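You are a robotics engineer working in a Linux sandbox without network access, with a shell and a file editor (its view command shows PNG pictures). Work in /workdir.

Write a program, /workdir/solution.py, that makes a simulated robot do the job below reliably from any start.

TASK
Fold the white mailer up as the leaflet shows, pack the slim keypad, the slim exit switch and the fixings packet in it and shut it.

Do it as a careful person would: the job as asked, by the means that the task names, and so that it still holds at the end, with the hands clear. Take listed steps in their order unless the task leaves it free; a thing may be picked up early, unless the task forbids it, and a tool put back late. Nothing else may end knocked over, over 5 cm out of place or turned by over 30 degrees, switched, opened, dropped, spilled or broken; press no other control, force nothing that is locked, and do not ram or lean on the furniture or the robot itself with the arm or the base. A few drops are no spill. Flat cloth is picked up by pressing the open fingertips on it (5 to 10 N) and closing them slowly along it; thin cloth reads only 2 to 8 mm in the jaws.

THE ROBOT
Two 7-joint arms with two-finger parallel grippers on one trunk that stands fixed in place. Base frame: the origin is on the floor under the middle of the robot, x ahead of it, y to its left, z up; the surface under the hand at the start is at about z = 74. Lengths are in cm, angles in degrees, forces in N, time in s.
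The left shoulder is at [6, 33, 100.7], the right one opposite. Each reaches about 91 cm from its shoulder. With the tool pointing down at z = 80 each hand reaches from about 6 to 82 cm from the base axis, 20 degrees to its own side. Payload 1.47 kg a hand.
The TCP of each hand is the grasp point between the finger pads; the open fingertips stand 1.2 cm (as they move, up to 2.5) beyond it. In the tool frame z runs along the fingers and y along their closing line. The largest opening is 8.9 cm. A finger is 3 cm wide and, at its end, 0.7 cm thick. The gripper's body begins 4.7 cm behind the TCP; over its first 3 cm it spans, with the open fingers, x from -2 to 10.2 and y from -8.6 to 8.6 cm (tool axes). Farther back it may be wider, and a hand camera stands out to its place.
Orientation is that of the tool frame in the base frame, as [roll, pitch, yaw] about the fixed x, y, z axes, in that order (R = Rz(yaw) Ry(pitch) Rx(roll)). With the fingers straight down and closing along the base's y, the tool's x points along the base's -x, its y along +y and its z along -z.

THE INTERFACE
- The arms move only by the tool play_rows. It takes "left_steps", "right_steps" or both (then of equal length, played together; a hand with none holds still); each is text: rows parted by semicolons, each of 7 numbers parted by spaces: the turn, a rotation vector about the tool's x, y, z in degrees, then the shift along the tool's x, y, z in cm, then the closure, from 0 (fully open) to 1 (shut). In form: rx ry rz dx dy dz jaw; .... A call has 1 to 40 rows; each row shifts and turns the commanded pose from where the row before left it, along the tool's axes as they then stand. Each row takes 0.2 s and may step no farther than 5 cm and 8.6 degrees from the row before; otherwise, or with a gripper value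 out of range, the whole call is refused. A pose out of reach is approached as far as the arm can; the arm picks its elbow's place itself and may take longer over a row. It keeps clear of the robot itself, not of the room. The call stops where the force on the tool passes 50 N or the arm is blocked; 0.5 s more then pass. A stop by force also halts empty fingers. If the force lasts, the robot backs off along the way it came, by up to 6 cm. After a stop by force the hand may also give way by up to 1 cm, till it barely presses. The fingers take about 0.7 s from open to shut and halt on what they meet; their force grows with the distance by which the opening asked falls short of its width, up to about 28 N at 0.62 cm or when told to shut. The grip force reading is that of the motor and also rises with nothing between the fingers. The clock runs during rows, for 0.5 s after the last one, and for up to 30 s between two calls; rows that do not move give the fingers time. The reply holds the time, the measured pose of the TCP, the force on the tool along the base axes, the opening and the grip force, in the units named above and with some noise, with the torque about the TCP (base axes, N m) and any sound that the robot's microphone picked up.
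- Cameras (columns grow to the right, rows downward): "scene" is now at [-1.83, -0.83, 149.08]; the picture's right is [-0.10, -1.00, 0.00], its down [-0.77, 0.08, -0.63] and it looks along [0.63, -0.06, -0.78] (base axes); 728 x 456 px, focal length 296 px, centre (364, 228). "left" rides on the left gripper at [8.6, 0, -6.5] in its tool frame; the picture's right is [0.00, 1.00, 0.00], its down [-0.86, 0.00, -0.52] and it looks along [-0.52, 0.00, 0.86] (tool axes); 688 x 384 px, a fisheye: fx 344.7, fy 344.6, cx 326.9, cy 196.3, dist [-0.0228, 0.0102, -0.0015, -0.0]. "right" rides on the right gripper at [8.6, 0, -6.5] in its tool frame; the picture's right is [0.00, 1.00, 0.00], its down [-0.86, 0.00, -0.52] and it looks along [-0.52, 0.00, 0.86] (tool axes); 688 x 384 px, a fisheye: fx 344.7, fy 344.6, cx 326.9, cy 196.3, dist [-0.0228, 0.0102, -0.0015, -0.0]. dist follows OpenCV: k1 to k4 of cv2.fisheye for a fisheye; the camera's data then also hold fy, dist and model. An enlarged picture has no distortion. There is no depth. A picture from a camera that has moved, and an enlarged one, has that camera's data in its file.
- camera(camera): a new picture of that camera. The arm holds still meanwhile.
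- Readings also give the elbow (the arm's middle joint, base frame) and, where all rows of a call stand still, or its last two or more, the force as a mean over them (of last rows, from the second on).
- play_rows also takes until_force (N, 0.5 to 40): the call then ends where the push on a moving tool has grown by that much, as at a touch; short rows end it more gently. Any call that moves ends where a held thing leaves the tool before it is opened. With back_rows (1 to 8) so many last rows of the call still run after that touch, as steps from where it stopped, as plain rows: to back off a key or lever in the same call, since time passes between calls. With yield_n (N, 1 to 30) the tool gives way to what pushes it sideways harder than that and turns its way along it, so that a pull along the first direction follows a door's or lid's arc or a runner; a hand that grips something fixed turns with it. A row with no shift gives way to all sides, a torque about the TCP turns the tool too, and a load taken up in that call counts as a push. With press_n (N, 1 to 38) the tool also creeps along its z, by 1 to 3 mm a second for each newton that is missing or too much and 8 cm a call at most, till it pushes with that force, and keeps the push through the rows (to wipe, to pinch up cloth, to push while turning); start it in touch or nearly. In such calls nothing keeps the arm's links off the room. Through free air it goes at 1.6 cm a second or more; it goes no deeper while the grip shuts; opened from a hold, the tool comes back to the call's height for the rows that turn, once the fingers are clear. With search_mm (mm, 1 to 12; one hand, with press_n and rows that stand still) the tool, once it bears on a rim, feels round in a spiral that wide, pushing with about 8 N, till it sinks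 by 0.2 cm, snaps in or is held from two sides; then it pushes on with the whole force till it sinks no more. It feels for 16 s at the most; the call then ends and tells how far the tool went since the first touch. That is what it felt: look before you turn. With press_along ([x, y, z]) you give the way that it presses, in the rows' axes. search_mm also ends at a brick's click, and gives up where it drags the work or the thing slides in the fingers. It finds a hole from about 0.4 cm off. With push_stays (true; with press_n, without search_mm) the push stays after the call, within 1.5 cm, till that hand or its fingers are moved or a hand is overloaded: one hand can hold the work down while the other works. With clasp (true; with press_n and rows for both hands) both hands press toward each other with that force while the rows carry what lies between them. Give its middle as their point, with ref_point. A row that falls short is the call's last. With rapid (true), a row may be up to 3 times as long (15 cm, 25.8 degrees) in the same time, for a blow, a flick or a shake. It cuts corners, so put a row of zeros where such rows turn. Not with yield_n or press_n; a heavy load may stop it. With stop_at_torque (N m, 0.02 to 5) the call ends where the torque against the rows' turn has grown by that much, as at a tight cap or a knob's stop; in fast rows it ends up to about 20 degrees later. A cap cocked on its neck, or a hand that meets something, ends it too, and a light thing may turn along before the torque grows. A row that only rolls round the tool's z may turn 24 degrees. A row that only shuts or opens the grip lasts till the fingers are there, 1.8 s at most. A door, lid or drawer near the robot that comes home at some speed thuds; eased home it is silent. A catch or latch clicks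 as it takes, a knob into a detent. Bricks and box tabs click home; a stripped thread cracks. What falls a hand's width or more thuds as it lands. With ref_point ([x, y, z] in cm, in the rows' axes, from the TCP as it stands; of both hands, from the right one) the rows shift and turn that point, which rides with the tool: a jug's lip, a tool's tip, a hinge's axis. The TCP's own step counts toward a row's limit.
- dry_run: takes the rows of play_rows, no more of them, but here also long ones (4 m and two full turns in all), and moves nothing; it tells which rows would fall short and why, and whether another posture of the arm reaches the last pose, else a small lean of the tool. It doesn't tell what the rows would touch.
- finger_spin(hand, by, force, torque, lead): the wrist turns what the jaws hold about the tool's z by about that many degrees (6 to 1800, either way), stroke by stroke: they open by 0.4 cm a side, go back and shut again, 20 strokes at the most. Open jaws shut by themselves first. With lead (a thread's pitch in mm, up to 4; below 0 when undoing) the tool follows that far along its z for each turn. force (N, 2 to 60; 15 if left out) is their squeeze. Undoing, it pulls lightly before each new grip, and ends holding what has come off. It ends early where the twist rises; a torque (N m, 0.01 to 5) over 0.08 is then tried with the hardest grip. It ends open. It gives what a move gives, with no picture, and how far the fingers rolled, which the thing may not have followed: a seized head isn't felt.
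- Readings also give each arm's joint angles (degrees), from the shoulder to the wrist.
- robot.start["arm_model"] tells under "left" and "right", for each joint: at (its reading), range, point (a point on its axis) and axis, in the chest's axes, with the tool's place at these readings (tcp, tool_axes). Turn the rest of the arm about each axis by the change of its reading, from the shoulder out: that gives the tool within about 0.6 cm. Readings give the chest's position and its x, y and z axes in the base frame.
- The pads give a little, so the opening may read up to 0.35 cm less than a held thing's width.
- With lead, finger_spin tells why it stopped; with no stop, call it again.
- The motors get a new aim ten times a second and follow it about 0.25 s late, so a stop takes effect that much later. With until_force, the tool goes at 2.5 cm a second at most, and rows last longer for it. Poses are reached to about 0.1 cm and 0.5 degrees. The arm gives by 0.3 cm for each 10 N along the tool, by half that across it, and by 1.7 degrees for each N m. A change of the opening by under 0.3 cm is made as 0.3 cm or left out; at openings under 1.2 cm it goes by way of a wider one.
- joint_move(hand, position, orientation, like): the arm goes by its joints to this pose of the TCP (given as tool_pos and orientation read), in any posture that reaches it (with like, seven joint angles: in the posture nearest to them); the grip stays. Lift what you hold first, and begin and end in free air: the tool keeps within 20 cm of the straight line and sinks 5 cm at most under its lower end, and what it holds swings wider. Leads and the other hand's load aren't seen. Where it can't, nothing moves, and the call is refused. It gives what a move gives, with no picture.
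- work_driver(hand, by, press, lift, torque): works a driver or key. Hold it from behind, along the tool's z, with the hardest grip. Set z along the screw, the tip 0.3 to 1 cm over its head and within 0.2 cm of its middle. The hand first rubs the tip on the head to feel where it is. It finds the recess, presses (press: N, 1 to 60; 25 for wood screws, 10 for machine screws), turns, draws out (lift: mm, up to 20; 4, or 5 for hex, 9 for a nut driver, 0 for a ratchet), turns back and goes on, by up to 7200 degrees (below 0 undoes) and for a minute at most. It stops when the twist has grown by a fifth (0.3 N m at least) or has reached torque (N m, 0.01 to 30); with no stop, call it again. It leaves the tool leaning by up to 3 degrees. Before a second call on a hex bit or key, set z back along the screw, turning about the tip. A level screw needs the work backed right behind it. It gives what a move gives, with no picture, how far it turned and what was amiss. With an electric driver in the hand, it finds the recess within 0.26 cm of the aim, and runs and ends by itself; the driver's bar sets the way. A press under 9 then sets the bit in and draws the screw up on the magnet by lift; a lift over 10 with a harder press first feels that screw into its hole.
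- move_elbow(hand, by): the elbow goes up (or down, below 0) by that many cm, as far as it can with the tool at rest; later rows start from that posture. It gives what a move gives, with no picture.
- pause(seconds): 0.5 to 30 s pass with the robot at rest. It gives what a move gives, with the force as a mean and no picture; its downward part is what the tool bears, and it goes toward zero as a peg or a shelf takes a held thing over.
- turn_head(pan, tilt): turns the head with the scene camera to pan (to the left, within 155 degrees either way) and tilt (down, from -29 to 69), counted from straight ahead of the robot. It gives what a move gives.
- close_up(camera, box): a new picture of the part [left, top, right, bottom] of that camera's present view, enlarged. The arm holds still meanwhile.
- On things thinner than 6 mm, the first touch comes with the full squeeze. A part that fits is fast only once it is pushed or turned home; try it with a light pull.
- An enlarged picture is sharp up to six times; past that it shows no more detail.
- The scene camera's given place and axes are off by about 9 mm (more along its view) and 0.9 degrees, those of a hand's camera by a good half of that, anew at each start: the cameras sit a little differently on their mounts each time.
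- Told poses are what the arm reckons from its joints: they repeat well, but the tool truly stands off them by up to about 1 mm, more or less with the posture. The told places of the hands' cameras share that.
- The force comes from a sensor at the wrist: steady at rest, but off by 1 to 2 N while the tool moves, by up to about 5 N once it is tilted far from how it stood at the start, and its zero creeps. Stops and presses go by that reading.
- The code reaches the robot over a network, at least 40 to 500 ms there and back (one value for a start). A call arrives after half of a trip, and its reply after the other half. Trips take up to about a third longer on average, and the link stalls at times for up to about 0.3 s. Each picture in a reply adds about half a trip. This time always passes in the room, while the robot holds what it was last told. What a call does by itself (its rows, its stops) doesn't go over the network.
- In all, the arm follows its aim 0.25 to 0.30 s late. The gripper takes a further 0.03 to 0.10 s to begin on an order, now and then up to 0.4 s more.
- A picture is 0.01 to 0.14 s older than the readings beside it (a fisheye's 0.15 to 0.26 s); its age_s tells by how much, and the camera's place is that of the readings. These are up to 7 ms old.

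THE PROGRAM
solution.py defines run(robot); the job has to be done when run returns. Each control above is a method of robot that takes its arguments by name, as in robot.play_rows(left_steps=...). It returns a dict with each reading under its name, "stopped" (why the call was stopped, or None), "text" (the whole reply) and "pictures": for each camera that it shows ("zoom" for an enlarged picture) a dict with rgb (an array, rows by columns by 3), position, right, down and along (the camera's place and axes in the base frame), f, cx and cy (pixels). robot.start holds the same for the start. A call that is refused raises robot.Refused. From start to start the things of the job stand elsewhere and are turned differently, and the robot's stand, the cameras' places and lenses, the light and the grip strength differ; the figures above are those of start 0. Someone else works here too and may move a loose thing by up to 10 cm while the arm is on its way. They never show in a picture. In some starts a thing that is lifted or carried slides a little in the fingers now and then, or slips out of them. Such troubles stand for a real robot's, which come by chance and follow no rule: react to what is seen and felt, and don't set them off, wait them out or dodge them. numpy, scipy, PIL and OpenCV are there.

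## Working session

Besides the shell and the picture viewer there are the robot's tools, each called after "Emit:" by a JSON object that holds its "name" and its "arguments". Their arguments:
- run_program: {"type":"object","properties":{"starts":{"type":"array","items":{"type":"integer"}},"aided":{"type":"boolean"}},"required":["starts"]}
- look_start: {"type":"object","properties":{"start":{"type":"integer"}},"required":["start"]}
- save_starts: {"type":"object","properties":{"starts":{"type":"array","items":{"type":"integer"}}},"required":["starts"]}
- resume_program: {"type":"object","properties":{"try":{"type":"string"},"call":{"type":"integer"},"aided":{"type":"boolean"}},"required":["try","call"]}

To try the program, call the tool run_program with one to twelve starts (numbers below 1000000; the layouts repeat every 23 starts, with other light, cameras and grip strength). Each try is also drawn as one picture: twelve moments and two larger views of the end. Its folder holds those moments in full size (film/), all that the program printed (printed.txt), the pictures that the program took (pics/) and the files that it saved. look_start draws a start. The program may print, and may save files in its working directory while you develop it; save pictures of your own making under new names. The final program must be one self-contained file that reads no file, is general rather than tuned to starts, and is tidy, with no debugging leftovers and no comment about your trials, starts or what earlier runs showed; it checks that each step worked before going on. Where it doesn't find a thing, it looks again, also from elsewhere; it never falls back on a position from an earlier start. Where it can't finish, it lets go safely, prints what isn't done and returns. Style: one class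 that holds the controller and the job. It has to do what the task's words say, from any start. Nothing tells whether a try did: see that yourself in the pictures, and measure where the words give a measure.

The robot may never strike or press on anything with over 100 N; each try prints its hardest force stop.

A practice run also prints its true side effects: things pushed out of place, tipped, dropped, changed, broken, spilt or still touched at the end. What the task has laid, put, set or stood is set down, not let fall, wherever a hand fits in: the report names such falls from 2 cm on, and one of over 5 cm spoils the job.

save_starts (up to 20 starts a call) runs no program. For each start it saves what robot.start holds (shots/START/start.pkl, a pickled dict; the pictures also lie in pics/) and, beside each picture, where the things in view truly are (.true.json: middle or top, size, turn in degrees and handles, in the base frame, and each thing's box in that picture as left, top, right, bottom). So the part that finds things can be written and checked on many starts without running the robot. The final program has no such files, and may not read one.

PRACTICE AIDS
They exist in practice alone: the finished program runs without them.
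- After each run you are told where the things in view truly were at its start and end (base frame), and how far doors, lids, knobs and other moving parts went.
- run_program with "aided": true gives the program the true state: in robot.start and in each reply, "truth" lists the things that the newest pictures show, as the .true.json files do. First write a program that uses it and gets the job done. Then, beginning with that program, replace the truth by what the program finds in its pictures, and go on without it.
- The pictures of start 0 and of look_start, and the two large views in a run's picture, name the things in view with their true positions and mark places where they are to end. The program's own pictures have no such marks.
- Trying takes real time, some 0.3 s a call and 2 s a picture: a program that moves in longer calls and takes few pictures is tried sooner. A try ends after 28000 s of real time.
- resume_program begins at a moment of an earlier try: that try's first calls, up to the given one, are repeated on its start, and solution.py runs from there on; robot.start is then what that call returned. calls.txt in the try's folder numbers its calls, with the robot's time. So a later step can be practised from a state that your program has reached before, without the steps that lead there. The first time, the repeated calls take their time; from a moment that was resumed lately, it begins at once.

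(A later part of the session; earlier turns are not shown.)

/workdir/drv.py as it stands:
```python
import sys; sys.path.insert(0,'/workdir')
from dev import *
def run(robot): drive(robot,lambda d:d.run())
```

```bash
cd /workdir && cp drv.py solution.py && cat dev.py && cat summ.py
```

```text
"""Development wrapper: logs every call against the truth."""
import sys,pickle,traceback,os,time,hashlib
import numpy as np
import prog
from prog import *
np.set_printoptions(suppress=True,precision=2,linewidth=200)
LOC={'white mailer':(0,0),'left inner wall':(-20.08,0),'right inner wall':(20.08,0),'left outer wall':(-13.37,0),'right outer wall':(13.37,0),'left wall top':(-16.77,0),'right wall top':(16.77,0)}
def short(n): return ''.join(w[0] for w in n.split()).upper()
class Spy:
    def __init__(s,robot,dev): s.r=robot; s.dev=dev; s.start=robot.start; s.Refused=robot.Refused; s.n=0
    def __getattr__(s,name):
        f=getattr(s.r,name)
        def call(**k):
            s.n+=1
            r=f(**k); s.dev.saw(name,k,r); return r
        return call
class Dev(MailerJob):
    def __init__(s,robot,state=None):
        s.T={}; s.logf=open('log.txt','w'); s.last=''; s.pics=[]; s.base=0
        s.note(robot.start)
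        super().__init__(Spy(robot,s) if 'pictures' in robot.start and 'scene' in robot.start['pictures'] else s.fake(robot))
        if state: s.restore(*state)
    def fake(s,robot):
        spy=Spy(robot,s); spy.start=dict(robot.start,pictures=robot.camera(camera='scene')['pictures']); return spy
    KEEP=('width','fixes','pose','edges','calibrated','carrier','progress','bench','origin')
    def restore(s,run,call):
        S=pickle.load(open('/workdir/runs/%s/states.pkl'%run,'rb')); s.__dict__.update(S[call]); s.base=call
        if s.holder: s.holder=(getattr(s,s.holder[0]),s.holder[1])
        for h in SIDE:
            if abs(s.width[h]-s.opening(h))>0.7: s.width[h]=min(s.opening(h),OPEN)
    def note(s,r):
        s.fresh={t['name'].replace('white mailer ',''):t for t in r.get('truth') or []}
        for n,t in s.fresh.items():
            if n in s.T and (n=='white mailer' or n.split()[0] in('slim','fixings')) and not (getattr(s,'carrier',None) and n.endswith(s.origin[0])):
                d=np.linalg.norm(vec(*t['centre'])-s.T[n]['centre'])
                if d>1.5: s.log('   JUMP',n,s.T[n]['centre'],'->',t['centre'],'yaw',t['yaw'],'tilt',t.get('tilt'))
        s.T.update(s.fresh)
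    def true_pose(s):
        T=s.fresh
        if 'white mailer' not in T: return None
        m=T['white mailer']; c=vec(*m['centre'][:2]); est=[]
        for a,b in (('left outer wall','right outer wall'),('left wall top','right wall top'),('left inner wall','right inner wall')):
            if a in T and b in T:
                d=vec(*T[b]['centre'][:2])-T[a]['centre'][:2]; est.append((np.degrees(np.arctan2(d[1],d[0])),np.linalg.norm(d)**2))
        y=m['yaw']+(np.average([wrap(e[0]-m['yaw']) for e in est],weights=[e[1] for e in est]) if est else 0)
        return vec(*c,y)
    def log(s,*a): print(*a,file=s.logf,flush=True)
    def where(s):
        fr=[f for f in traceback.extract_stack() if f.filename.endswith('prog.py') and f.name not in ('run','move','move_both','shift','take','<dictcomp>','attempt','<lambda>')]
        return '/'.join(f.name for f in fr[-2:])+':%d'%(fr[-1].lineno if fr else 0)
    def saw(s,name,k,r):
        s.note(r)
        if not hasattr(s,'now'): return
        n=s.base+s.robot.n
        if 'left_tool_pos' not in r:
            if name in('close_up','camera'): s.pics.append((n,s.where(),list(r['pictures'].values())[0],s.true_pose(),s.pose.copy(),dict(s.fixes),s.edges))
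            return
        s.now=r
        hands=[h for h in SIDE if h+'_steps' in k or k.get('hand')==h] or list(SIDE)
        f=lambda v,d=1:' '.join('%.*f'%(d,x) for x in v)
        tp=s.true_pose(); keep=s.pose
        if tp is not None: s.pose=tp
        line=' '.join('%s[%s] F[%s] w%.2f g%.0f'%(h[0].upper(),f(s.tip(h)),f(s.force(h)),s.opening(h),r[h+'_grasp_force']) for h in hands); s.pose=keep
        ang=' '.join('%s=%.0f'%(short(m),x['now']) for m,x in sorted(s.fresh.items()) if 'now' in x and abs(x['now'])>2 and abs(x['now']-90)>2.5)
        if getattr(s,'exact',0): ang=' '.join('%s=%.1f'%(short(m),x['now']) for m,x in sorted(s.fresh.items()) if 'now' in x and abs(x['now'])>0.4)
        extra=[l[:150] for l in r['text'].split('\n') if l.startswith('heard') or 'out of reach' in l]
        if r['stopped'] and 'as much as was asked' not in r['stopped']: extra.append('STOP '+r['stopped'][:90])
        q=' q'+' '.join(f(r[h+'_joint angles'],0) for h in hands)
        s.log(n,'t%.0f'%r['time_s'],s.where(),line,'M',f(tp) if tp is not None else '',ang,*extra,'|',q)
        s.pending=n
    def snapshot(s):
        if not hasattr(s,'states'): s.states={}
        s.states[s.base+s.robot.n]={k:(v.copy() if hasattr(v,'copy') else v) for k,v in s.__dict__.items() if k in s.KEEP}
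        s.states[s.base+s.robot.n]['holder']=s.holder and (s.holder[0].__name__,s.holder[1])
    def move_both(s,*a,**k):
        try: return super().move_both(*a,**k)
        finally: s.snapshot()
    def wait(s,t): super().wait(t); s.snapshot()
    def report(s,tag,ok=True):
        tp=s.true_pose()
        if tp is not None:
            e=(s.pose-tp)[:2]@turn_z(tp[2])[:2,:2]
            s.log('   SEE',s.where(),tag,'' if ok else 'FAILED','err u %.2f v %.2f yaw %.1f'%(*e,wrap(s.pose[2]-tp[2])))
    def measure(s):
        old=s.pose; ok=False
        try: r=super().measure(); ok=s.pose is not old; return r
        finally: s.report('measure',ok)
    def attempt(s,what,*a):
        s.snapshot(); s.log('STEP',what,'@',s.base+s.robot.n); return super().attempt(what,*a)
    def retreat(s): s.log('RETREAT',repr(sys.exc_info()[1])[:150]); super().retreat()
    def wood_share(s,p,pts):
        r=super().wood_share(p,pts)
        if r>0.02: s.log('   WOOD',s.where(),'%.2f'%r)
        return r
    def offset_in_hand(s,hand,name):
        t=[t for n,t in s.T.items() if n.endswith(name)]
        if t: s.log('   INHAND true',(vec(*t[0]['centre'])-placed((0,0,0),s.pose))@turn_z(s.pose[2])-s.tip(hand),'yaw',wrap(t[0]['yaw']-s.pose[2]),'tilt',t[0].get('tilt'))
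        r=super().offset_in_hand(hand,name); s.log('   INHAND seen %.2f'%r); return r
    def start_at(s,name):
        steps=s.steps(); k=[i for i,x in enumerate(steps) if name in x[0]][0]; return steps[k:]
    def anchor(s,h): super().anchor(h); s.report('anchor')
    def survey_blank(s,p):
        r=super().survey_blank(p); s.report('survey bench %s'%s.bench); return r
    def calibrate(s):
        super().calibrate(); s.report('calibrated')
    def clear_hands(s):
        super().clear_hands(); s.exact=1
        for pts in ([(u,v,z) for u in (-11,11) for v in (-7,7) for z in (0,7)],[(u,v,z) for u in (-4,4) for v in (-7,3) for z in (3,7)]):
            s.zoom(placed(pts,s.pose)); s.log('   END',' '.join('%s=%.1f'%(short(m),x['now']) for m,x in sorted(s.fresh.items()) if 'now' in x))
    def finish(s):
        pickle.dump(getattr(s,'states',{}),open('states.pkl','wb')); pickle.dump(s.pics,open('pics.pkl','wb'))
def drive(robot,body,state=None):
    d=Dev(robot,state)
    try: body(d)
    except Exception as e:
        print('FAILED',repr(e)[:200],' < '.join('%s:%d'%(f.name,f.lineno) for f in traceback.extract_tb(e.__traceback__)[::-1][:6]))
    finally: d.finish()
def resume(robot,run,step,last=None):
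    import re
    call=[int(l.split('@')[1]) for l in open('/workdir/runs/%s/log.txt'%run) if l.startswith('STEP') and step in l][0]
    def body(d):
        for st in d.start_at(step):
            if not d.attempt(*st): print('gave up',st[0]); return
            if last and last in st[0]: return
    drive(robot,body,(run,call))
"""summ.py RUN : key lines per try"""
import sys,glob,re
def ang(l,k):
    m=re.search(r' %s=(-?\d+)'%k,l); return m.group(1) if m else '.'
for d in sorted(glob.glob(f'/workdir/runs/{sys.argv[1]}*'),key=lambda p:int(p.split('start')[-1].split('_')[0])):
    try: L=open(d+'/log.txt').read().split('\n')
    except FileNotFoundError: continue
    L=[l.split('|')[0] for l in L if l]
    def find(p): return [l for l in L if re.search(p,l)]
    def after(p,k,n=1):
        out=[]
        for i,l in enumerate(L):
            if re.search(p,l):
                nx=[x for x in L[i+1:] if x[0].isdigit()]
                out.append('/'.join(ang(l,q)+'>'+(ang(nx[n-1],q) if len(nx)>=n else '') for q in k if ang(l,q)!='.'))
        return ' '.join(out)
    cal=find('calibrated')
    see=[tuple(map(float,re.findall(r'-?\d+\.\d+',l.split('err')[1]))) for l in find('SEE.*(measure|anchor)')]
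    w=[max(see,key=lambda e:abs(e[k]))[k] for k in range(3)] if see else ''
    print('##',d.split('/')[-1],[l for l in L if l[0].isdigit()][-1].split()[:3],'cal',cal[0].split('err')[1] if cal else '-','worst',w,'measfail',len(find('measure FAILED')),'strokes',len(find('slide_blank/transfer')),'parks',len(find('clear_table/set_down'))//2)
    print('   BW',' '.join(ang(l,'BW') for l in find('raise_back:')[-6:]),'FW',after('raise_front/wait',['FW']),'ears',' '.join(after('fold_ear/wait',[k]).split()[0] if after('fold_ear/wait',[k]).split() else '-' for k in ('LBE','LFE','RBE','RFE')),
      'OW',after('raise_side/wait',['ROW','LOW']),'rollF',[max([float(np) for l in find('(roll|curl)_side:.* %s\\['%h) for np in re.findall(r'\d+\.\d',re.search(r'F\[(.*?)\]',l).group(1))] or [0]) for h in 'RL'],
      'clicks',[l.split()[2].split('/')[0][:9]+'*%d'%l.count('click') for l in find('click')],'wings',after('fold_wing/wait',['LLW','RLW']),'flap',after('fold_flap/wait',['TF'],2))
    shown=[]
    for i,l in enumerate(L):
        if re.search('STOP (?!.*held thing)|out of reach|thud|RETREAT|JUMP',l):
            nx=next((x for x in L[i:] if x[0].isdigit()),'')
            if 'JUMP' in l and re.search('slide_blank|spread',nx): continue
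            t=re.sub(r' [LR]\[.*?( (STOP|heard|left hand|right hand))',r'\1',l).replace('out of reach, approached as far as the arm can','OOR')
            shown.append('   ! '+t.strip()[:170]+((' <'+' '.join(nx.split()[:3:2])) if not l[0].isdigit() else ''))
    print('\n'.join(shown[:7]+(['   ! ...%d more'%(len(shown)-7)] if len(shown)>7 else [])),end='\n' if shown else '')
    print('   wood',[l.split()[1].split('/')[0][-9:]+l.split()[2] for l in find('WOOD')],'inhand',[re.sub(r'.*true \[ *\S+ +(\S+).*',r'\1',l).replace('   INHAND seen ','s') for l in find('INHAND')])
    fm=[tuple(map(float,re.search(r' M (\S+) (\S+) (\S+)',l).groups())) for l in find('raise_front.* M \\d')]
    if fm: print('   frontslip %.1f %.1f'%(fm[-1][0]-fm[0][0],fm[-1][2]-fm[0][2]),'lifts',len(find('lift_edge/wait')),'curl',after('curl_side/wait',['RWT','LWT']),'slack',len(find('square_again')),'drags',len(find('roll_side/press')),'near',len(find('drag/touch')),'held',[ang(l,'FW')+'/'+ang(l,'BW') for l in find('hold_side/press')[:1]],'END',[x.strip()[4:] for x in find('END')[-1:]])
    p=open(d+'/printed.txt').read().strip()
    if p: print('   P',p[-200:])
```

Emit:
{"name": "run_program", "arguments": {"starts": [49,64,65,66,67,68,69,70,71], "aided": true}}

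```text
start 49: the program ran to its end; ended at 1172 s after 473 calls; force stops 0; side effects: none; picture: runs/067_start49/film.png
truly, at the start (base frame, cm): white mailer middle [50.3, 5.3, 74.1], turned -122.0 degrees; slim keypad middle [56.1, 40.3, 74.8], turned 53.0 degrees; white mailer inside top [50.6, 5.1, 74.3], turned -122.0 degrees; slim exit switch middle [51.1, -28.6, 74.8], turned -105.0 degrees; fixings packet middle [65.3, -25.5, 74.8], turned 5.0 degrees; white mailer right inner wall middle [39.7, -11.8, 74.1], turned to 0.0 degrees (shut 90.0, open 0.0); white mailer right wall top middle [41.4, -9.0, 74.1], turned to 0.0 degrees (shut 90.0, open 0.0); white mailer right back ear middle [51.3, -10.3, 74.1], turned to 0.0 degrees (shut 90.0, open 0.0); white mailer right outer wall middle [43.2, -6.1, 74.1], turned to 0.0 degrees (shut 90.0, open 0.0); white mailer left front ear middle [49.3, 20.9, 74.1], turned to -0.0 degrees (shut 90.0, open 0.0); white mailer front wall middle [42.5, 10.1, 74.1], turned to 0.0 degrees (shut 90.0, open 0.0); white mailer right lid wing middle [59.8, -14.1, 74.1], turned to 0.0 degrees (shut 90.0, open 0.0); white mailer left outer wall middle [57.3, 16.7, 74.1], turned to 0.0 degrees (shut 90.0, open 0.0); white mailer right front ear middle [35.9, -0.8, 74.1], turned to -0.0 degrees (shut 90.0, open 0.0); white mailer left wall top middle [59.1, 19.6, 74.1], turned to 0.0 degrees (shut 90.0, open 0.0); white mailer left inner wall middle [60.9, 22.4, 74.1], turned to 0.0 degrees (shut 90.0, open 0.0)
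truly, at the end (base frame, cm): white mailer middle [44.3, -6.9, 74.1], turned -94.0 degrees; slim keypad middle [45.4, -0.8, 75.1], turned -95.0 degrees; white mailer right wall top middle [43.6, -16.9, 80.2], turned to 91.6 degrees (shut 90.0, open 0.0); white mailer right lid wing middle [43.6, -16.1, 77.8], turned to 89.0 degrees (shut 90.0, open 0.0); white mailer right outer wall middle [43.6, -17.2, 77.2], turned to 89.6 degrees (shut 90.0, open 0.0); white mailer right inner wall middle [43.6, -16.5, 77.2], turned to 87.7 degrees (shut 90.0, open 0.0); white mailer right back ear middle [46.9, -17.1, 77.0], turned to 89.6 degrees (shut 90.0, open 0.0); white mailer lid middle [44.4, -6.9, 80.0], turned to 90.7 degrees (shut 90.0, open 0.0); white mailer front wall middle [38.2, -6.4, 77.2], turned to 89.2 degrees (shut 90.0, open 0.0); white mailer tuck flap middle [38.5, -6.4, 77.1], turned to 88.9 degrees (shut 90.0, open 0.0); white mailer left wall top middle [45.1, 3.1, 80.2], turned to 92.7 degrees (shut 90.0, open 0.0); white mailer back wall middle [50.4, -7.3, 77.2], turned to 91.2 degrees (shut 90.0, open 0.0); white mailer left outer wall middle [45.1, 3.4, 77.2], turned to 89.6 degrees (shut 90.0, open 0.0); white mailer left lid wing middle [45.0, 2.3, 77.8], turned to 89.0 degrees (shut 90.0, open 0.0); white mailer left inner wall middle [45.1, 2.7, 77.2], turned to 86.6 degrees (shut 90.0, open 0.0)
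truly, parts that move: white mailer right inner wall turns from 90 (shut) to 0 (open) degrees: 0 at the start, 0 to 103.2 on the way, 87.7 at the end; white mailer right wall top turns from 90 (shut) to 0 (open) degrees: 0 at the start, 0 to 99.1 on the way, 91.6 at the end; white mailer right back ear turns from 90 (shut) to 0 (open) degrees: 0 at the start, -1.2 to 142 on the way, 89.6 at the end; white mailer right outer wall turns from 90 (shut) to 0 (open) degrees: 0 at the start, 0 to 90.5 on the way, 89.6 at the end; white mailer left front ear turns from 90 (shut) to 0 (open) degrees: -0 at the start, -0 to 144.1 on the way, 89.7 at the end; white mailer front wall turns from 90 (shut) to 0 (open) degrees: 0 at the start, 0 to 131.6 on the way, 89.2 at the end; white mailer right lid wing turns from 90 (shut) to 0 (open) degrees: 0 at the start, -1.5 to 148.3 on the way, 89 at the end; white mailer left outer wall turns from 90 (shut) to 0 (open) degrees: 0 at the start, -3.2 to 90.5 on the way, 89.6 at the end
Setback in packing the keypad: the thing has slipped from the fingers.
Setback in packing the exit switch: the thing has slipped from the fingers.
The mailer is folded, packed and shut.

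start 64: the program ran to its end; ended at 1140 s after 417 calls; force stops 0; side effects: none; picture: runs/067_start64/film.png
truly, at the start (base frame, cm): white mailer middle [59.5, 8.7, 74.1], turned -131.0 degrees; slim keypad middle [58.5, 36.7, 74.8], turned 10.0 degrees; white mailer inside top [59.8, 8.4, 74.3], turned -131.0 degrees; slim exit switch middle [59.2, -20.4, 74.8], turned 3.0 degrees; fixings packet middle [71.0, -24.8, 74.8], turned -177.0 degrees; white mailer right lid wing middle [65.8, -12.0, 74.1], turned to 0.0 degrees (shut 90.0, open 0.0); white mailer right back ear middle [58.0, -6.9, 74.1], turned to 0.0 degrees (shut 90.0, open 0.0); white mailer right inner wall middle [46.3, -6.5, 74.1], turned to 0.0 degrees (shut 90.0, open 0.0); white mailer right wall top middle [48.4, -4.0, 74.1], turned to 0.0 degrees (shut 90.0, open 0.0); white mailer right outer wall middle [50.7, -1.5, 74.1], turned to 0.0 degrees (shut 90.0, open 0.0); white mailer lid middle [73.2, -3.3, 74.1], turned to -0.0 degrees (shut 90.0, open 0.0); white mailer front wall middle [52.5, 14.7, 74.1], turned to 0.0 degrees (shut 90.0, open 0.0); white mailer tuck flap middle [79.8, -9.0, 74.1], turned to -0.0 degrees (shut 90.0, open 0.0); white mailer back wall middle [66.4, 2.6, 74.1], turned to -0.0 degrees (shut 90.0, open 0.0); white mailer right front ear middle [44.3, 5.0, 74.1], turned to -0.0 degrees (shut 90.0, open 0.0); white mailer left front ear middle [60.9, 24.2, 74.1], turned to -0.0 degrees (shut 90.0, open 0.0)
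truly, at the end (base frame, cm): white mailer middle [45.1, -7.0, 74.1], turned -93.0 degrees; slim keypad middle [46.3, -1.4, 75.1], turned -93.0 degrees; white mailer right wall top middle [44.6, -17.0, 80.2], turned to 91.9 degrees (shut 90.0, open 0.0); white mailer right lid wing middle [44.6, -16.2, 77.8], turned to 89.2 degrees (shut 90.0, open 0.0); white mailer right outer wall middle [44.6, -17.4, 77.2], turned to 89.6 degrees (shut 90.0, open 0.0); white mailer right inner wall middle [44.6, -16.7, 77.2], turned to 87.4 degrees (shut 90.0, open 0.0); white mailer right back ear middle [47.9, -17.2, 77.0], turned to 89.6 degrees (shut 90.0, open 0.0); white mailer lid middle [45.2, -7.0, 80.0], turned to 90.7 degrees (shut 90.0, open 0.0); white mailer front wall middle [39.0, -6.7, 77.2], turned to 89.1 degrees (shut 90.0, open 0.0); white mailer tuck flap middle [39.3, -6.7, 77.1], turned to 88.9 degrees (shut 90.0, open 0.0); white mailer left wall top middle [45.7, 3.0, 80.2], turned to 93.9 degrees (shut 90.0, open 0.0); white mailer back wall middle [51.2, -7.4, 77.2], turned to 91.2 degrees (shut 90.0, open 0.0); white mailer left outer wall middle [45.7, 3.3, 77.2], turned to 89.6 degrees (shut 90.0, open 0.0); white mailer left lid wing middle [45.6, 2.2, 77.8], turned to 89.0 degrees (shut 90.0, open 0.0); white mailer left inner wall middle [45.7, 2.6, 77.2], turned to 85.4 degrees (shut 90.0, open 0.0)
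truly, parts that move: white mailer right lid wing turns from 90 (shut) to 0 (open) degrees: 0 at the start, -1.5 to 153 on the way, 89.2 at the end; white mailer right back ear turns from 90 (shut) to 0 (open) degrees: 0 at the start, -1.2 to 142.2 on the way, 89.6 at the end; white mailer right inner wall turns from 90 (shut) to 0 (open) degrees: 0 at the start, 0 to 109.8 on the way, 87.4 at the end; white mailer right wall top turns from 90 (shut) to 0 (open) degrees: 0 at the start, 0 to 97.8 on the way, 91.9 at the end; white mailer right outer wall turns from 90 (shut) to 0 (open) degrees: 0 at the start, 0 to 90.4 on the way, 89.6 at the end; white mailer lid turns from 90 (shut) to 0 (open) degrees: -0 at the start, -55.4 to 91 on the way, 90.7 at the end; white mailer front wall turns from 90 (shut) to 0 (open) degrees: 0 at the start, 0 to 131.3 on the way, 89.1 at the end; white mailer tuck flap turns from 90 (shut) to 0 (open) degrees: -0 at the start, -54.6 to 138.7 on the way, 88.9 at the end
The mailer is folded, packed and shut.

start 65: the program ran to its end; ended at 1069 s after 435 calls; force stops 0; side effects: none; picture: runs/067_start65/film.png
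truly, at the start (base frame, cm): white mailer middle [59.2, 21.8, 74.1], turned -175.0 degrees; slim keypad middle [71.5, 46.5, 74.8], turned 103.0 degrees; white mailer inside top [59.3, 21.4, 74.3], turned -175.0 degrees; slim exit switch middle [65.2, -23.3, 74.8], turned -98.0 degrees; fixings packet middle [50.9, -35.5, 74.8], turned 1.0 degrees; white mailer right front ear middle [45.8, 29.8, 74.1], turned to -0.0 degrees (shut 90.0, open 0.0); white mailer front wall middle [58.5, 31.0, 74.1], turned to 0.0 degrees (shut 90.0, open 0.0); white mailer right outer wall middle [45.9, 20.8, 74.1], turned to 0.0 degrees (shut 90.0, open 0.0); white mailer right wall top middle [42.5, 20.5, 74.1], turned to 0.0 degrees (shut 90.0, open 0.0); white mailer right inner wall middle [39.2, 20.2, 74.1], turned to 0.0 degrees (shut 90.0, open 0.0); white mailer right back ear middle [47.3, 11.8, 74.1], turned to 0.0 degrees (shut 90.0, open 0.0); white mailer left front ear middle [71.2, 31.9, 74.1], turned to -0.0 degrees (shut 90.0, open 0.0); white mailer right lid wing middle [49.3, 2.6, 74.1], turned to 0.0 degrees (shut 90.0, open 0.0); white mailer back wall middle [60.0, 12.7, 74.1], turned to -0.0 degrees (shut 90.0, open 0.0); white mailer tuck flap middle [61.4, -5.0, 74.1], turned to -0.0 degrees (shut 90.0, open 0.0); white mailer left outer wall middle [72.6, 22.9, 74.1], turned to 0.0 degrees (shut 90.0, open 0.0)
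truly, at the end (base frame, cm): white mailer middle [44.7, -7.1, 74.1], turned -93.0 degrees; slim keypad middle [45.6, -0.9, 75.1], turned 86.0 degrees; white mailer right wall top middle [44.2, -17.1, 80.2], turned to 90.8 degrees (shut 90.0, open 0.0); white mailer right lid wing middle [44.2, -16.3, 77.8], turned to 89.0 degrees (shut 90.0, open 0.0); white mailer right outer wall middle [44.2, -17.4, 77.2], turned to 89.6 degrees (shut 90.0, open 0.0); white mailer right inner wall middle [44.2, -16.7, 77.2], turned to 88.6 degrees (shut 90.0, open 0.0); white mailer right back ear middle [47.5, -17.2, 77.0], turned to 89.6 degrees (shut 90.0, open 0.0); white mailer lid middle [44.8, -7.1, 80.1], turned to 90.5 degrees (shut 90.0, open 0.0); white mailer left wall top middle [45.3, 2.9, 80.2], turned to 92.8 degrees (shut 90.0, open 0.0); white mailer tuck flap middle [38.9, -6.7, 77.2], turned to 89.1 degrees (shut 90.0, open 0.0); white mailer front wall middle [38.6, -6.7, 77.2], turned to 89.1 degrees (shut 90.0, open 0.0); white mailer left outer wall middle [45.3, 3.3, 77.2], turned to 89.6 degrees (shut 90.0, open 0.0); white mailer back wall middle [50.8, -7.4, 77.2], turned to 91.2 degrees (shut 90.0, open 0.0); white mailer left lid wing middle [45.2, 2.2, 77.8], turned to 89.0 degrees (shut 90.0, open 0.0); white mailer left inner wall middle [45.3, 2.6, 77.2], turned to 86.5 degrees (shut 90.0, open 0.0)
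truly, parts that move: white mailer right front ear turns from 90 (shut) to 0 (open) degrees: -0 at the start, -0 to 142.9 on the way, 89.5 at the end; white mailer front wall turns from 90 (shut) to 0 (open) degrees: 0 at the start, 0 to 130 on the way, 89.1 at the end; white mailer right outer wall turns from 90 (shut) to 0 (open) degrees: 0 at the start, 0 to 90.4 on the way, 89.6 at the end; white mailer right wall top turns from 90 (shut) to 0 (open) degrees: 0 at the start, 0 to 98.4 on the way, 90.8 at the end; white mailer right inner wall turns from 90 (shut) to 0 (open) degrees: 0 at the start, 0 to 109.6 on the way, 88.6 at the end; white mailer right back ear turns from 90 (shut) to 0 (open) degrees: 0 at the start, -1.2 to 141.7 on the way, 89.6 at the end; white mailer left front ear turns from 90 (shut) to 0 (open) degrees: -0 at the start, -0 to 144.9 on the way, 89.5 at the end; white mailer right lid wing turns from 90 (shut) to 0 (open) degrees: 0 at the start, -1.5 to 149.8 on the way, 89 at the end
The mailer is folded, packed and shut.

start 66: the program ran to its end; ended at 1031 s after 401 calls; force stops 0; side effects: none; picture: runs/067_start66/film.png
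truly, at the start (base frame, cm): white mailer middle [50.3, 1.2, 74.1], turned -92.0 degrees; slim keypad middle [54.0, 34.9, 74.8], turned -97.0 degrees; white mailer inside top [50.7, 1.2, 74.3], turned -92.0 degrees; slim exit switch middle [59.8, -38.0, 74.8], turned -170.0 degrees; fixings packet middle [70.2, -21.0, 74.8], turned 12.0 degrees; white mailer left front ear middle [41.8, 14.3, 74.1], turned to -0.0 degrees (shut 90.0, open 0.0); white mailer left wall top middle [51.0, 18.0, 74.1], turned to 0.0 degrees (shut 90.0, open 0.0); white mailer left inner wall middle [51.1, 21.3, 74.1], turned to 0.0 degrees (shut 90.0, open 0.0); white mailer left outer wall middle [50.8, 14.6, 74.1], turned to 0.0 degrees (shut 90.0, open 0.0); white mailer right front ear middle [40.8, -11.2, 74.1], turned to -0.0 degrees (shut 90.0, open 0.0); white mailer right wall top middle [49.7, -15.6, 74.1], turned to 0.0 degrees (shut 90.0, open 0.0); white mailer right inner wall middle [49.6, -18.9, 74.1], turned to 0.0 degrees (shut 90.0, open 0.0); white mailer right outer wall middle [49.8, -12.2, 74.1], turned to 0.0 degrees (shut 90.0, open 0.0); white mailer front wall middle [41.2, 1.5, 74.1], turned to 0.0 degrees (shut 90.0, open 0.0); white mailer right back ear middle [58.9, -11.9, 74.1], turned to 0.0 degrees (shut 90.0, open 0.0); white mailer left back ear middle [59.9, 13.6, 74.1], turned to 0.0 degrees (shut 90.0, open 0.0)
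truly, at the end (base frame, cm): white mailer middle [44.2, -6.7, 74.1], turned -91.0 degrees; slim keypad middle [44.6, -1.2, 75.1], turned -90.0 degrees; white mailer right wall top middle [44.1, -16.7, 80.2], turned to 90.5 degrees (shut 90.0, open 0.0); white mailer right lid wing middle [44.0, -16.0, 77.8], turned to 89.0 degrees (shut 90.0, open 0.0); white mailer right outer wall middle [44.1, -17.1, 77.2], turned to 89.6 degrees (shut 90.0, open 0.0); white mailer right inner wall middle [44.1, -16.4, 77.2], turned to 88.8 degrees (shut 90.0, open 0.0); white mailer right back ear middle [47.4, -16.8, 77.0], turned to 89.6 degrees (shut 90.0, open 0.0); white mailer lid middle [44.2, -6.7, 80.1], turned to 90.6 degrees (shut 90.0, open 0.0); white mailer left wall top middle [44.2, 3.3, 80.2], turned to 92.9 degrees (shut 90.0, open 0.0); white mailer tuck flap middle [38.3, -6.7, 77.2], turned to 89.0 degrees (shut 90.0, open 0.0); white mailer front wall middle [38.0, -6.7, 77.2], turned to 89.1 degrees (shut 90.0, open 0.0); white mailer left outer wall middle [44.3, 3.6, 77.2], turned to 89.6 degrees (shut 90.0, open 0.0); white mailer back wall middle [50.2, -6.8, 77.2], turned to 91.2 degrees (shut 90.0, open 0.0); white mailer left lid wing middle [44.2, 2.5, 77.8], turned to 89.0 degrees (shut 90.0, open 0.0); white mailer left inner wall middle [44.2, 2.9, 77.2], turned to 86.5 degrees (shut 90.0, open 0.0)
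truly, parts that move: white mailer left front ear turns from 90 (shut) to 0 (open) degrees: -0 at the start, -0 to 145.6 on the way, 89.5 at the end; white mailer left wall top turns from 90 (shut) to 0 (open) degrees: 0 at the start, -0.1 to 98.9 on the way, 92.9 at the end; white mailer left inner wall turns from 90 (shut) to 0 (open) degrees: 0 at the start, 0 to 99 on the way, 86.5 at the end; white mailer left outer wall turns from 90 (shut) to 0 (open) degrees: 0 at the start, -1.7 to 90.5 on the way, 89.6 at the end; white mailer right front ear turns from 90 (shut) to 0 (open) degrees: -0 at the start, -0 to 142.4 on the way, 89.5 at the end; white mailer right wall top turns from 90 (shut) to 0 (open) degrees: 0 at the start, 0 to 94.6 on the way, 90.5 at the end; white mailer right inner wall turns from 90 (shut) to 0 (open) degrees: 0 at the start, 0 to 105.7 on the way, 88.8 at the end; white mailer right outer wall turns from 90 (shut) to 0 (open) degrees: 0 at the start, 0 to 90.5 on the way, 89.6 at the end
The mailer is folded, packed and shut.

start 67: the program ran to its end; ended at 1082 s after 416 calls; force stops 0; side effects: none; picture: runs/067_start67/film.png
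truly, at the start (base frame, cm): white mailer middle [56.2, -2.8, 74.1], turned -114.0 degrees; slim keypad middle [72.4, 41.2, 74.8], turned 179.0 degrees; white mailer inside top [56.6, -3.0, 74.3], turned -114.0 degrees; slim exit switch middle [70.0, -30.4, 74.8], turned -72.0 degrees; fixings packet middle [50.3, -34.6, 74.8], turned -61.0 degrees; white mailer right inner wall middle [48.1, -21.2, 74.1], turned to 0.0 degrees (shut 90.0, open 0.0); white mailer right back ear middle [59.4, -18.1, 74.1], turned to 0.0 degrees (shut 90.0, open 0.0); white mailer right wall top middle [49.4, -18.2, 74.1], turned to 0.0 degrees (shut 90.0, open 0.0); white mailer right outer wall middle [50.8, -15.1, 74.1], turned to 0.0 degrees (shut 90.0, open 0.0); white mailer right lid wing middle [68.4, -20.7, 74.1], turned to 0.0 degrees (shut 90.0, open 0.0); white mailer right front ear middle [42.8, -10.8, 74.1], turned to -0.0 degrees (shut 90.0, open 0.0); white mailer left front ear middle [53.0, 12.5, 74.1], turned to -0.0 degrees (shut 90.0, open 0.0); white mailer back wall middle [64.6, -6.5, 74.1], turned to -0.0 degrees (shut 90.0, open 0.0); white mailer lid middle [72.9, -10.2, 74.1], turned to -0.0 degrees (shut 90.0, open 0.0); white mailer front wall middle [47.8, 0.9, 74.1], turned to 0.0 degrees (shut 90.0, open 0.0); white mailer left outer wall middle [61.6, 9.4, 74.1], turned to 0.0 degrees (shut 90.0, open 0.0)
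truly, at the end (base frame, cm): white mailer middle [44.4, -7.1, 74.1], turned -93.0 degrees; slim keypad middle [45.2, -1.5, 75.1], turned 86.0 degrees; white mailer right wall top middle [43.8, -17.1, 80.2], turned to 91.6 degrees (shut 90.0, open 0.0); white mailer right lid wing middle [43.8, -16.3, 77.8], turned to 89.0 degrees (shut 90.0, open 0.0); white mailer right outer wall middle [43.8, -17.4, 77.2], turned to 89.6 degrees (shut 90.0, open 0.0); white mailer right inner wall middle [43.8, -16.7, 77.2], turned to 87.7 degrees (shut 90.0, open 0.0); white mailer right back ear middle [47.1, -17.3, 77.0], turned to 89.6 degrees (shut 90.0, open 0.0); white mailer lid middle [44.4, -7.1, 80.0], turned to 90.8 degrees (shut 90.0, open 0.0); white mailer left wall top middle [44.9, 2.9, 80.2], turned to 92.7 degrees (shut 90.0, open 0.0); white mailer front wall middle [38.2, -6.7, 77.2], turned to 89.2 degrees (shut 90.0, open 0.0); white mailer tuck flap middle [38.5, -6.7, 77.1], turned to 88.8 degrees (shut 90.0, open 0.0); white mailer left outer wall middle [45.0, 3.3, 77.2], turned to 89.6 degrees (shut 90.0, open 0.0); white mailer back wall middle [50.4, -7.4, 77.2], turned to 91.2 degrees (shut 90.0, open 0.0); white mailer left lid wing middle [44.9, 2.1, 77.8], turned to 89.0 degrees (shut 90.0, open 0.0); white mailer left inner wall middle [44.9, 2.5, 77.2], turned to 86.6 degrees (shut 90.0, open 0.0)
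truly, parts that move: white mailer right inner wall turns from 90 (shut) to 0 (open) degrees: 0 at the start, 0 to 108 on the way, 87.7 at the end; white mailer right back ear turns from 90 (shut) to 0 (open) degrees: 0 at the start, -1.2 to 141.5 on the way, 89.6 at the end; white mailer right wall top turns from 90 (shut) to 0 (open) degrees: 0 at the start, 0 to 98.9 on the way, 91.6 at the end; white mailer right outer wall turns from 90 (shut) to 0 (open) degrees: 0 at the start, 0 to 90.4 on the way, 89.6 at the end; white mailer right lid wing turns from 90 (shut) to 0 (open) degrees: 0 at the start, -1.5 to 148.8 on the way, 89 at the end; white mailer right front ear turns from 90 (shut) to 0 (open) degrees: -0 at the start, -0 to 143.8 on the way, 89.5 at the end; white mailer left front ear turns from 90 (shut) to 0 (open) degrees: -0 at the start, -0 to 145.4 on the way, 89.5 at the end; white mailer back wall turns from 90 (shut) to 0 (open) degrees: -0 at the start, -0 to 128.5 on the way, 91.2 at the end
The mailer is folded, packed and shut.

start 68: the program ran to its end; ended at 1036 s after 433 calls; force stops 0; side effects: none; picture: runs/067_start68/film.png
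truly, at the start (base frame, cm): white mailer middle [60.3, 10.4, 74.1], turned -70.0 degrees; slim keypad middle [64.5, 36.8, 74.8], turned -139.0 degrees; white mailer inside top [60.6, 10.5, 74.3], turned -70.0 degrees; slim exit switch middle [61.6, -34.4, 74.8], turned -69.0 degrees; fixings packet middle [59.0, -23.6, 74.8], turned 173.0 degrees; white mailer left front ear middle [47.4, 19.3, 74.1], turned to -0.0 degrees (shut 90.0, open 0.0); white mailer front wall middle [51.6, 7.3, 74.1], turned to 0.0 degrees (shut 90.0, open 0.0); white mailer left outer wall middle [55.7, 23.0, 74.1], turned to 0.0 degrees (shut 90.0, open 0.0); white mailer left wall top middle [54.5, 26.2, 74.1], turned to 0.0 degrees (shut 90.0, open 0.0); white mailer left inner wall middle [53.4, 29.3, 74.1], turned to 0.0 degrees (shut 90.0, open 0.0); white mailer left back ear middle [64.4, 25.5, 74.1], turned to 0.0 degrees (shut 90.0, open 0.0); white mailer right front ear middle [56.1, -4.7, 74.1], turned to -0.0 degrees (shut 90.0, open 0.0); white mailer back wall middle [68.9, 13.6, 74.1], turned to -0.0 degrees (shut 90.0, open 0.0); white mailer right outer wall middle [64.8, -2.2, 74.1], turned to 0.0 degrees (shut 90.0, open 0.0); white mailer left lid wing middle [73.6, 27.5, 74.1], turned to 0.0 degrees (shut 90.0, open 0.0); white mailer right wall top middle [66.0, -5.4, 74.1], turned to 0.0 degrees (shut 90.0, open 0.0)
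truly, at the end (base frame, cm): white mailer middle [44.4, -8.1, 74.1], turned -90.0 degrees; slim keypad middle [44.8, -1.9, 75.1], turned 89.0 degrees; white mailer right wall top middle [44.4, -18.1, 80.3], turned to 89.5 degrees (shut 90.0, open 0.0); white mailer right lid wing middle [44.3, -17.3, 77.8], turned to 89.0 degrees (shut 90.0, open 0.0); white mailer right outer wall middle [44.4, -18.4, 77.2], turned to 89.5 degrees (shut 90.0, open 0.0); white mailer right inner wall middle [44.4, -17.7, 77.3], turned to 89.8 degrees (shut 90.0, open 0.0); white mailer right back ear middle [47.7, -18.1, 77.0], turned to 89.6 degrees (shut 90.0, open 0.0); white mailer lid middle [44.5, -8.1, 80.1], turned to 90.5 degrees (shut 90.0, open 0.0); white mailer tuck flap middle [38.5, -8.0, 77.2], turned to 89.1 degrees (shut 90.0, open 0.0); white mailer front wall middle [38.2, -8.0, 77.2], turned to 89.1 degrees (shut 90.0, open 0.0); white mailer left wall top middle [44.5, 1.9, 80.2], turned to 92.8 degrees (shut 90.0, open 0.0); white mailer left outer wall middle [44.5, 2.3, 77.2], turned to 89.6 degrees (shut 90.0, open 0.0); white mailer back wall middle [50.5, -8.1, 77.2], turned to 91.2 degrees (shut 90.0, open 0.0); white mailer left lid wing middle [44.5, 1.2, 77.8], turned to 89.0 degrees (shut 90.0, open 0.0); white mailer left inner wall middle [44.5, 1.6, 77.2], turned to 86.5 degrees (shut 90.0, open 0.0)
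truly, parts that move: white mailer left front ear turns from 90 (shut) to 0 (open) degrees: -0 at the start, -0 to 145.8 on the way, 89.6 at the end; white mailer front wall turns from 90 (shut) to 0 (open) degrees: 0 at the start, 0 to 132 on the way, 89.1 at the end; white mailer left outer wall turns from 90 (shut) to 0 (open) degrees: 0 at the start, -1.3 to 90.4 on the way, 89.6 at the end; white mailer left wall top turns from 90 (shut) to 0 (open) degrees: 0 at the start, -0.1 to 99.4 on the way, 92.8 at the end; white mailer left inner wall turns from 90 (shut) to 0 (open) degrees: 0 at the start, 0 to 104.8 on the way, 86.5 at the end; white mailer left back ear turns from 90 (shut) to 0 (open) degrees: 0 at the start, -3.7 to 142.7 on the way, 89.6 at the end; white mailer right front ear turns from 90 (shut) to 0 (open) degrees: -0 at the start, -0 to 144.7 on the way, 89.5 at the end; white mailer back wall turns from 90 (shut) to 0 (open) degrees: -0 at the start, -0 to 127.7 on the way, 91.2 at the end
The mailer is folded, packed and shut.

start 69: the program ran to its end; ended at 1051 s after 416 calls; force stops 0; side effects: none; picture: runs/067_start69/film.png
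truly, at the start (base frame, cm): white mailer middle [54.0, -1.3, 74.1], turned -93.0 degrees; slim keypad middle [58.5, 37.0, 74.8], turned 156.0 degrees; white mailer inside top [54.4, -1.4, 74.3], turned -93.0 degrees; slim exit switch middle [47.3, -33.1, 74.8], turned -26.0 degrees; fixings packet middle [67.3, -23.6, 74.8], turned -59.0 degrees; white mailer left front ear middle [45.7, 11.9, 74.1], turned to -0.0 degrees (shut 90.0, open 0.0); white mailer left wall top middle [55.0, 15.4, 74.1], turned to 0.0 degrees (shut 90.0, open 0.0); white mailer left outer wall middle [54.8, 12.0, 74.1], turned to 0.0 degrees (shut 90.0, open 0.0); white mailer left inner wall middle [55.2, 18.7, 74.1], turned to 0.0 degrees (shut 90.0, open 0.0); white mailer front wall middle [44.8, -0.8, 74.1], turned to 0.0 degrees (shut 90.0, open 0.0); white mailer right front ear middle [44.2, -13.5, 74.1], turned to -0.0 degrees (shut 90.0, open 0.0); white mailer right inner wall middle [52.8, -21.4, 74.1], turned to 0.0 degrees (shut 90.0, open 0.0); white mailer right wall top middle [53.0, -18.1, 74.1], turned to 0.0 degrees (shut 90.0, open 0.0); white mailer left back ear middle [63.8, 10.8, 74.1], turned to 0.0 degrees (shut 90.0, open 0.0); white mailer right outer wall middle [53.2, -14.7, 74.1], turned to 0.0 degrees (shut 90.0, open 0.0); white mailer back wall middle [63.2, -1.9, 74.1], turned to -0.0 degrees (shut 90.0, open 0.0)
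truly, at the end (base frame, cm): white mailer middle [44.2, -6.4, 74.1], turned -92.0 degrees; slim keypad middle [44.9, -0.8, 75.1], turned 86.0 degrees; white mailer right wall top middle [43.8, -16.4, 80.2], turned to 93.5 degrees (shut 90.0, open 0.0); white mailer right lid wing middle [43.8, -15.6, 77.8], turned to 89.0 degrees (shut 90.0, open 0.0); white mailer right outer wall middle [43.7, -16.7, 77.2], turned to 89.6 degrees (shut 90.0, open 0.0); white mailer right inner wall middle [43.8, -16.0, 77.2], turned to 85.8 degrees (shut 90.0, open 0.0); white mailer right back ear middle [47.1, -16.5, 77.0], turned to 89.6 degrees (shut 90.0, open 0.0); white mailer lid middle [44.2, -6.4, 80.0], turned to 90.8 degrees (shut 90.0, open 0.0); white mailer left wall top middle [44.6, 3.6, 80.2], turned to 92.7 degrees (shut 90.0, open 0.0); white mailer front wall middle [38.0, -6.1, 77.2], turned to 89.1 degrees (shut 90.0, open 0.0); white mailer tuck flap middle [38.3, -6.1, 77.1], turned to 88.8 degrees (shut 90.0, open 0.0); white mailer left outer wall middle [44.6, 4.0, 77.2], turned to 89.6 degrees (shut 90.0, open 0.0); white mailer back wall middle [50.3, -6.7, 77.2], turned to 91.2 degrees (shut 90.0, open 0.0); white mailer left lid wing middle [44.6, 2.8, 77.8], turned to 89.5 degrees (shut 90.0, open 0.0); white mailer left inner wall middle [44.6, 3.2, 77.2], turned to 86.6 degrees (shut 90.0, open 0.0)
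truly, parts that move: white mailer left front ear turns from 90 (shut) to 0 (open) degrees: -0 at the start, -0 to 144.8 on the way, 89.5 at the end; white mailer left wall top turns from 90 (shut) to 0 (open) degrees: 0 at the start, -0.1 to 99 on the way, 92.7 at the end; white mailer left outer wall turns from 90 (shut) to 0 (open) degrees: 0 at the start, -2.4 to 90.5 on the way, 89.6 at the end; white mailer left inner wall turns from 90 (shut) to 0 (open) degrees: 0 at the start, 0 to 108.6 on the way, 86.6 at the end; white mailer front wall turns from 90 (shut) to 0 (open) degrees: 0 at the start, 0 to 133 on the way, 89.1 at the end; white mailer right front ear turns from 90 (shut) to 0 (open) degrees: -0 at the start, -0 to 144.2 on the way, 89.5 at the end; white mailer right inner wall turns from 90 (shut) to 0 (open) degrees: 0 at the start, 0 to 99.1 on the way, 85.8 at the end; white mailer right wall top turns from 90 (shut) to 0 (open) degrees: 0 at the start, 0 to 99.1 on the way, 93.5 at the end
The mailer is folded, packed and shut.

start 70: the program ran to its end; ended at 1335 s after 489 calls; force stops 0; side effects: none; picture: runs/067_start70/film.png
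truly, at the start (base frame, cm): white mailer middle [56.2, 0.9, 74.1], turned 73.0 degrees; slim keypad middle [65.9, 33.1, 74.8], turned 62.0 degrees; white mailer inside top [55.8, 1.1, 74.3], turned 73.0 degrees; slim exit switch middle [47.2, -31.7, 74.8], turned 60.0 degrees; fixings packet middle [57.9, -36.9, 74.8], turned -20.0 degrees; white mailer right lid wing middle [41.9, 17.2, 74.1], turned to 0.0 degrees (shut 90.0, open 0.0); white mailer right back ear middle [51.2, 15.7, 74.1], turned to 0.0 degrees (shut 90.0, open 0.0); white mailer left inner wall middle [50.4, -18.3, 74.1], turned to 0.0 degrees (shut 90.0, open 0.0); white mailer lid middle [38.7, 6.2, 74.1], turned to -0.0 degrees (shut 90.0, open 0.0); white mailer left wall top middle [51.4, -15.1, 74.1], turned to 0.0 degrees (shut 90.0, open 0.0); white mailer left back ear middle [43.9, -8.7, 74.1], turned to 0.0 degrees (shut 90.0, open 0.0); white mailer back wall middle [47.4, 3.6, 74.1], turned to -0.0 degrees (shut 90.0, open 0.0); white mailer left outer wall middle [52.4, -11.9, 74.1], turned to 0.0 degrees (shut 90.0, open 0.0); white mailer tuck flap middle [30.4, 8.7, 74.1], turned to -0.0 degrees (shut 90.0, open 0.0); white mailer right outer wall middle [60.1, 13.8, 74.1], turned to 0.0 degrees (shut 90.0, open 0.0); white mailer left lid wing middle [35.3, -4.8, 74.1], turned to 0.0 degrees (shut 90.0, open 0.0)
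truly, at the end (base frame, cm): white mailer middle [44.4, -7.6, 74.1], turned -90.0 degrees; slim keypad middle [45.2, -2.0, 75.1], turned -91.0 degrees; white mailer right wall top middle [44.4, -17.6, 80.2], turned to 92.3 degrees (shut 90.0, open 0.0); white mailer right lid wing middle [44.4, -16.8, 77.8], turned to 89.0 degrees (shut 90.0, open 0.0); white mailer right outer wall middle [44.4, -17.9, 77.2], turned to 89.6 degrees (shut 90.0, open 0.0); white mailer right inner wall middle [44.4, -17.2, 77.2], turned to 87.1 degrees (shut 90.0, open 0.0); white mailer right back ear middle [47.7, -17.6, 77.0], turned to 89.6 degrees (shut 90.0, open 0.0); white mailer lid middle [44.5, -7.6, 80.1], turned to 90.5 degrees (shut 90.0, open 0.0); white mailer left wall top middle [44.5, 2.5, 80.2], turned to 92.6 degrees (shut 90.0, open 0.0); white mailer tuck flap middle [38.5, -7.5, 77.2], turned to 89.1 degrees (shut 90.0, open 0.0); white mailer front wall middle [38.2, -7.5, 77.2], turned to 89.1 degrees (shut 90.0, open 0.0); white mailer left outer wall middle [44.5, 2.8, 77.2], turned to 89.6 degrees (shut 90.0, open 0.0); white mailer back wall middle [50.5, -7.6, 77.2], turned to 91.2 degrees (shut 90.0, open 0.0); white mailer left lid wing middle [44.5, 1.7, 77.8], turned to 89.3 degrees (shut 90.0, open 0.0); white mailer left inner wall middle [44.5, 2.1, 77.2], turned to 86.7 degrees (shut 90.0, open 0.0)
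truly, parts that move: white mailer right lid wing turns from 90 (shut) to 0 (open) degrees: 0 at the start, -1.5 to 150 on the way, 89 at the end; white mailer right back ear turns from 90 (shut) to 0 (open) degrees: 0 at the start, -1.2 to 142.2 on the way, 89.6 at the end; white mailer left inner wall turns from 90 (shut) to 0 (open) degrees: 0 at the start, 0 to 108.8 on the way, 86.7 at the end; white mailer lid turns from 90 (shut) to 0 (open) degrees: -0 at the start, -55.7 to 91 on the way, 90.5 at the end; white mailer left wall top turns from 90 (shut) to 0 (open) degrees: 0 at the start, -0.3 to 99 on the way, 92.6 at the end; white mailer left back ear turns from 90 (shut) to 0 (open) degrees: 0 at the start, -3.6 to 142.2 on the way, 89.9 at the end; white mailer back wall turns from 90 (shut) to 0 (open) degrees: -0 at the start, -0 to 127.2 on the way, 91.2 at the end; white mailer left outer wall turns from 90 (shut) to 0 (open) degrees: 0 at the start, -2.8 to 90.5 on the way, 89.6 at the end
Setback in packing the fixings packet: the thing has slipped from the fingers.
The mailer is folded, packed and shut.

start 71: the program ran to its end; ended at 1184 s after 468 calls; force stops 0; side effects: none; picture: runs/067_start71/film.png
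truly, at the start (base frame, cm): white mailer middle [69.4, 21.3, 74.1], turned 83.0 degrees; slim keypad middle [61.7, 49.1, 74.8], turned 101.0 degrees; white mailer inside top [69.0, 21.4, 74.3], turned 83.0 degrees; slim exit switch middle [79.6, -13.9, 74.8], turned 72.0 degrees; fixings packet middle [53.3, -27.4, 74.8], turned -59.0 degrees; white mailer tuck flap middle [42.6, 24.4, 74.1], turned to -0.0 degrees (shut 90.0, open 0.0); white mailer lid middle [51.2, 23.4, 74.1], turned to -0.0 degrees (shut 90.0, open 0.0); white mailer left lid wing middle [49.8, 12.0, 74.1], turned to 0.0 degrees (shut 90.0, open 0.0); white mailer right lid wing middle [52.4, 34.8, 74.1], turned to 0.0 degrees (shut 90.0, open 0.0); white mailer back wall middle [60.2, 22.4, 74.1], turned to -0.0 degrees (shut 90.0, open 0.0); white mailer left back ear middle [58.9, 9.7, 74.1], turned to 0.0 degrees (shut 90.0, open 0.0); white mailer left inner wall middle [67.1, 1.3, 74.1], turned to 0.0 degrees (shut 90.0, open 0.0); white mailer right back ear middle [61.8, 35.0, 74.1], turned to 0.0 degrees (shut 90.0, open 0.0); white mailer left wall top middle [67.4, 4.6, 74.1], turned to 0.0 degrees (shut 90.0, open 0.0); white mailer left outer wall middle [67.8, 8.0, 74.1], turned to 0.0 degrees (shut 90.0, open 0.0)
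truly, at the end (base frame, cm): white mailer middle [44.6, -7.8, 74.1], turned -90.0 degrees; slim keypad middle [45.1, -1.6, 75.1], turned 90.0 degrees; white mailer right wall top middle [44.7, -17.9, 80.2], turned to 92.1 degrees (shut 90.0, open 0.0); white mailer right lid wing middle [44.6, -17.1, 77.8], turned to 89.0 degrees (shut 90.0, open 0.0); white mailer right outer wall middle [44.7, -18.2, 77.2], turned to 89.6 degrees (shut 90.0, open 0.0); white mailer right inner wall middle [44.7, -17.5, 77.2], turned to 87.2 degrees (shut 90.0, open 0.0); white mailer right back ear middle [48.0, -17.8, 77.0], turned to 89.6 degrees (shut 90.0, open 0.0); white mailer lid middle [44.6, -7.8, 80.1], turned to 90.5 degrees (shut 90.0, open 0.0); white mailer left wall top middle [44.6, 2.2, 80.2], turned to 93.2 degrees (shut 90.0, open 0.0); white mailer tuck flap middle [38.7, -7.9, 77.2], turned to 89.1 degrees (shut 90.0, open 0.0); white mailer front wall middle [38.4, -7.9, 77.2], turned to 89.1 degrees (shut 90.0, open 0.0); white mailer left outer wall middle [44.6, 2.5, 77.2], turned to 89.6 degrees (shut 90.0, open 0.0); white mailer back wall middle [50.7, -7.8, 77.2], turned to 91.2 degrees (shut 90.0, open 0.0); white mailer left lid wing middle [44.6, 1.4, 77.8], turned to 89.0 degrees (shut 90.0, open 0.0); white mailer left inner wall middle [44.6, 1.8, 77.2], turned to 86.1 degrees (shut 90.0, open 0.0)
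truly, parts that move: white mailer tuck flap turns from 90 (shut) to 0 (open) degrees: -0 at the start, -55.3 to 139.7 on the way, 89.1 at the end; white mailer lid turns from 90 (shut) to 0 (open) degrees: -0 at the start, -56.8 to 91 on the way, 90.5 at the end; white mailer left lid wing turns from 90 (shut) to 0 (open) degrees: 0 at the start, 0 to 150.9 on the way, 89 at the end; white mailer right lid wing turns from 90 (shut) to 0 (open) degrees: 0 at the start, -1.5 to 148.2 on the way, 89 at the end; white mailer back wall turns from 90 (shut) to 0 (open) degrees: -0 at the start, -0 to 128.1 on the way, 91.2 at the end; white mailer left back ear turns from 90 (shut) to 0 (open) degrees: 0 at the start, -4.2 to 142.6 on the way, 89.6 at the end; white mailer left inner wall turns from 90 (shut) to 0 (open) degrees: 0 at the start, 0 to 102.3 on the way, 86.1 at the end; white mailer right back ear turns from 90 (shut) to 0 (open) degrees: 0 at the start, -1.2 to 141.3 on the way, 89.6 at the end
The mailer is folded, packed and shut.
```

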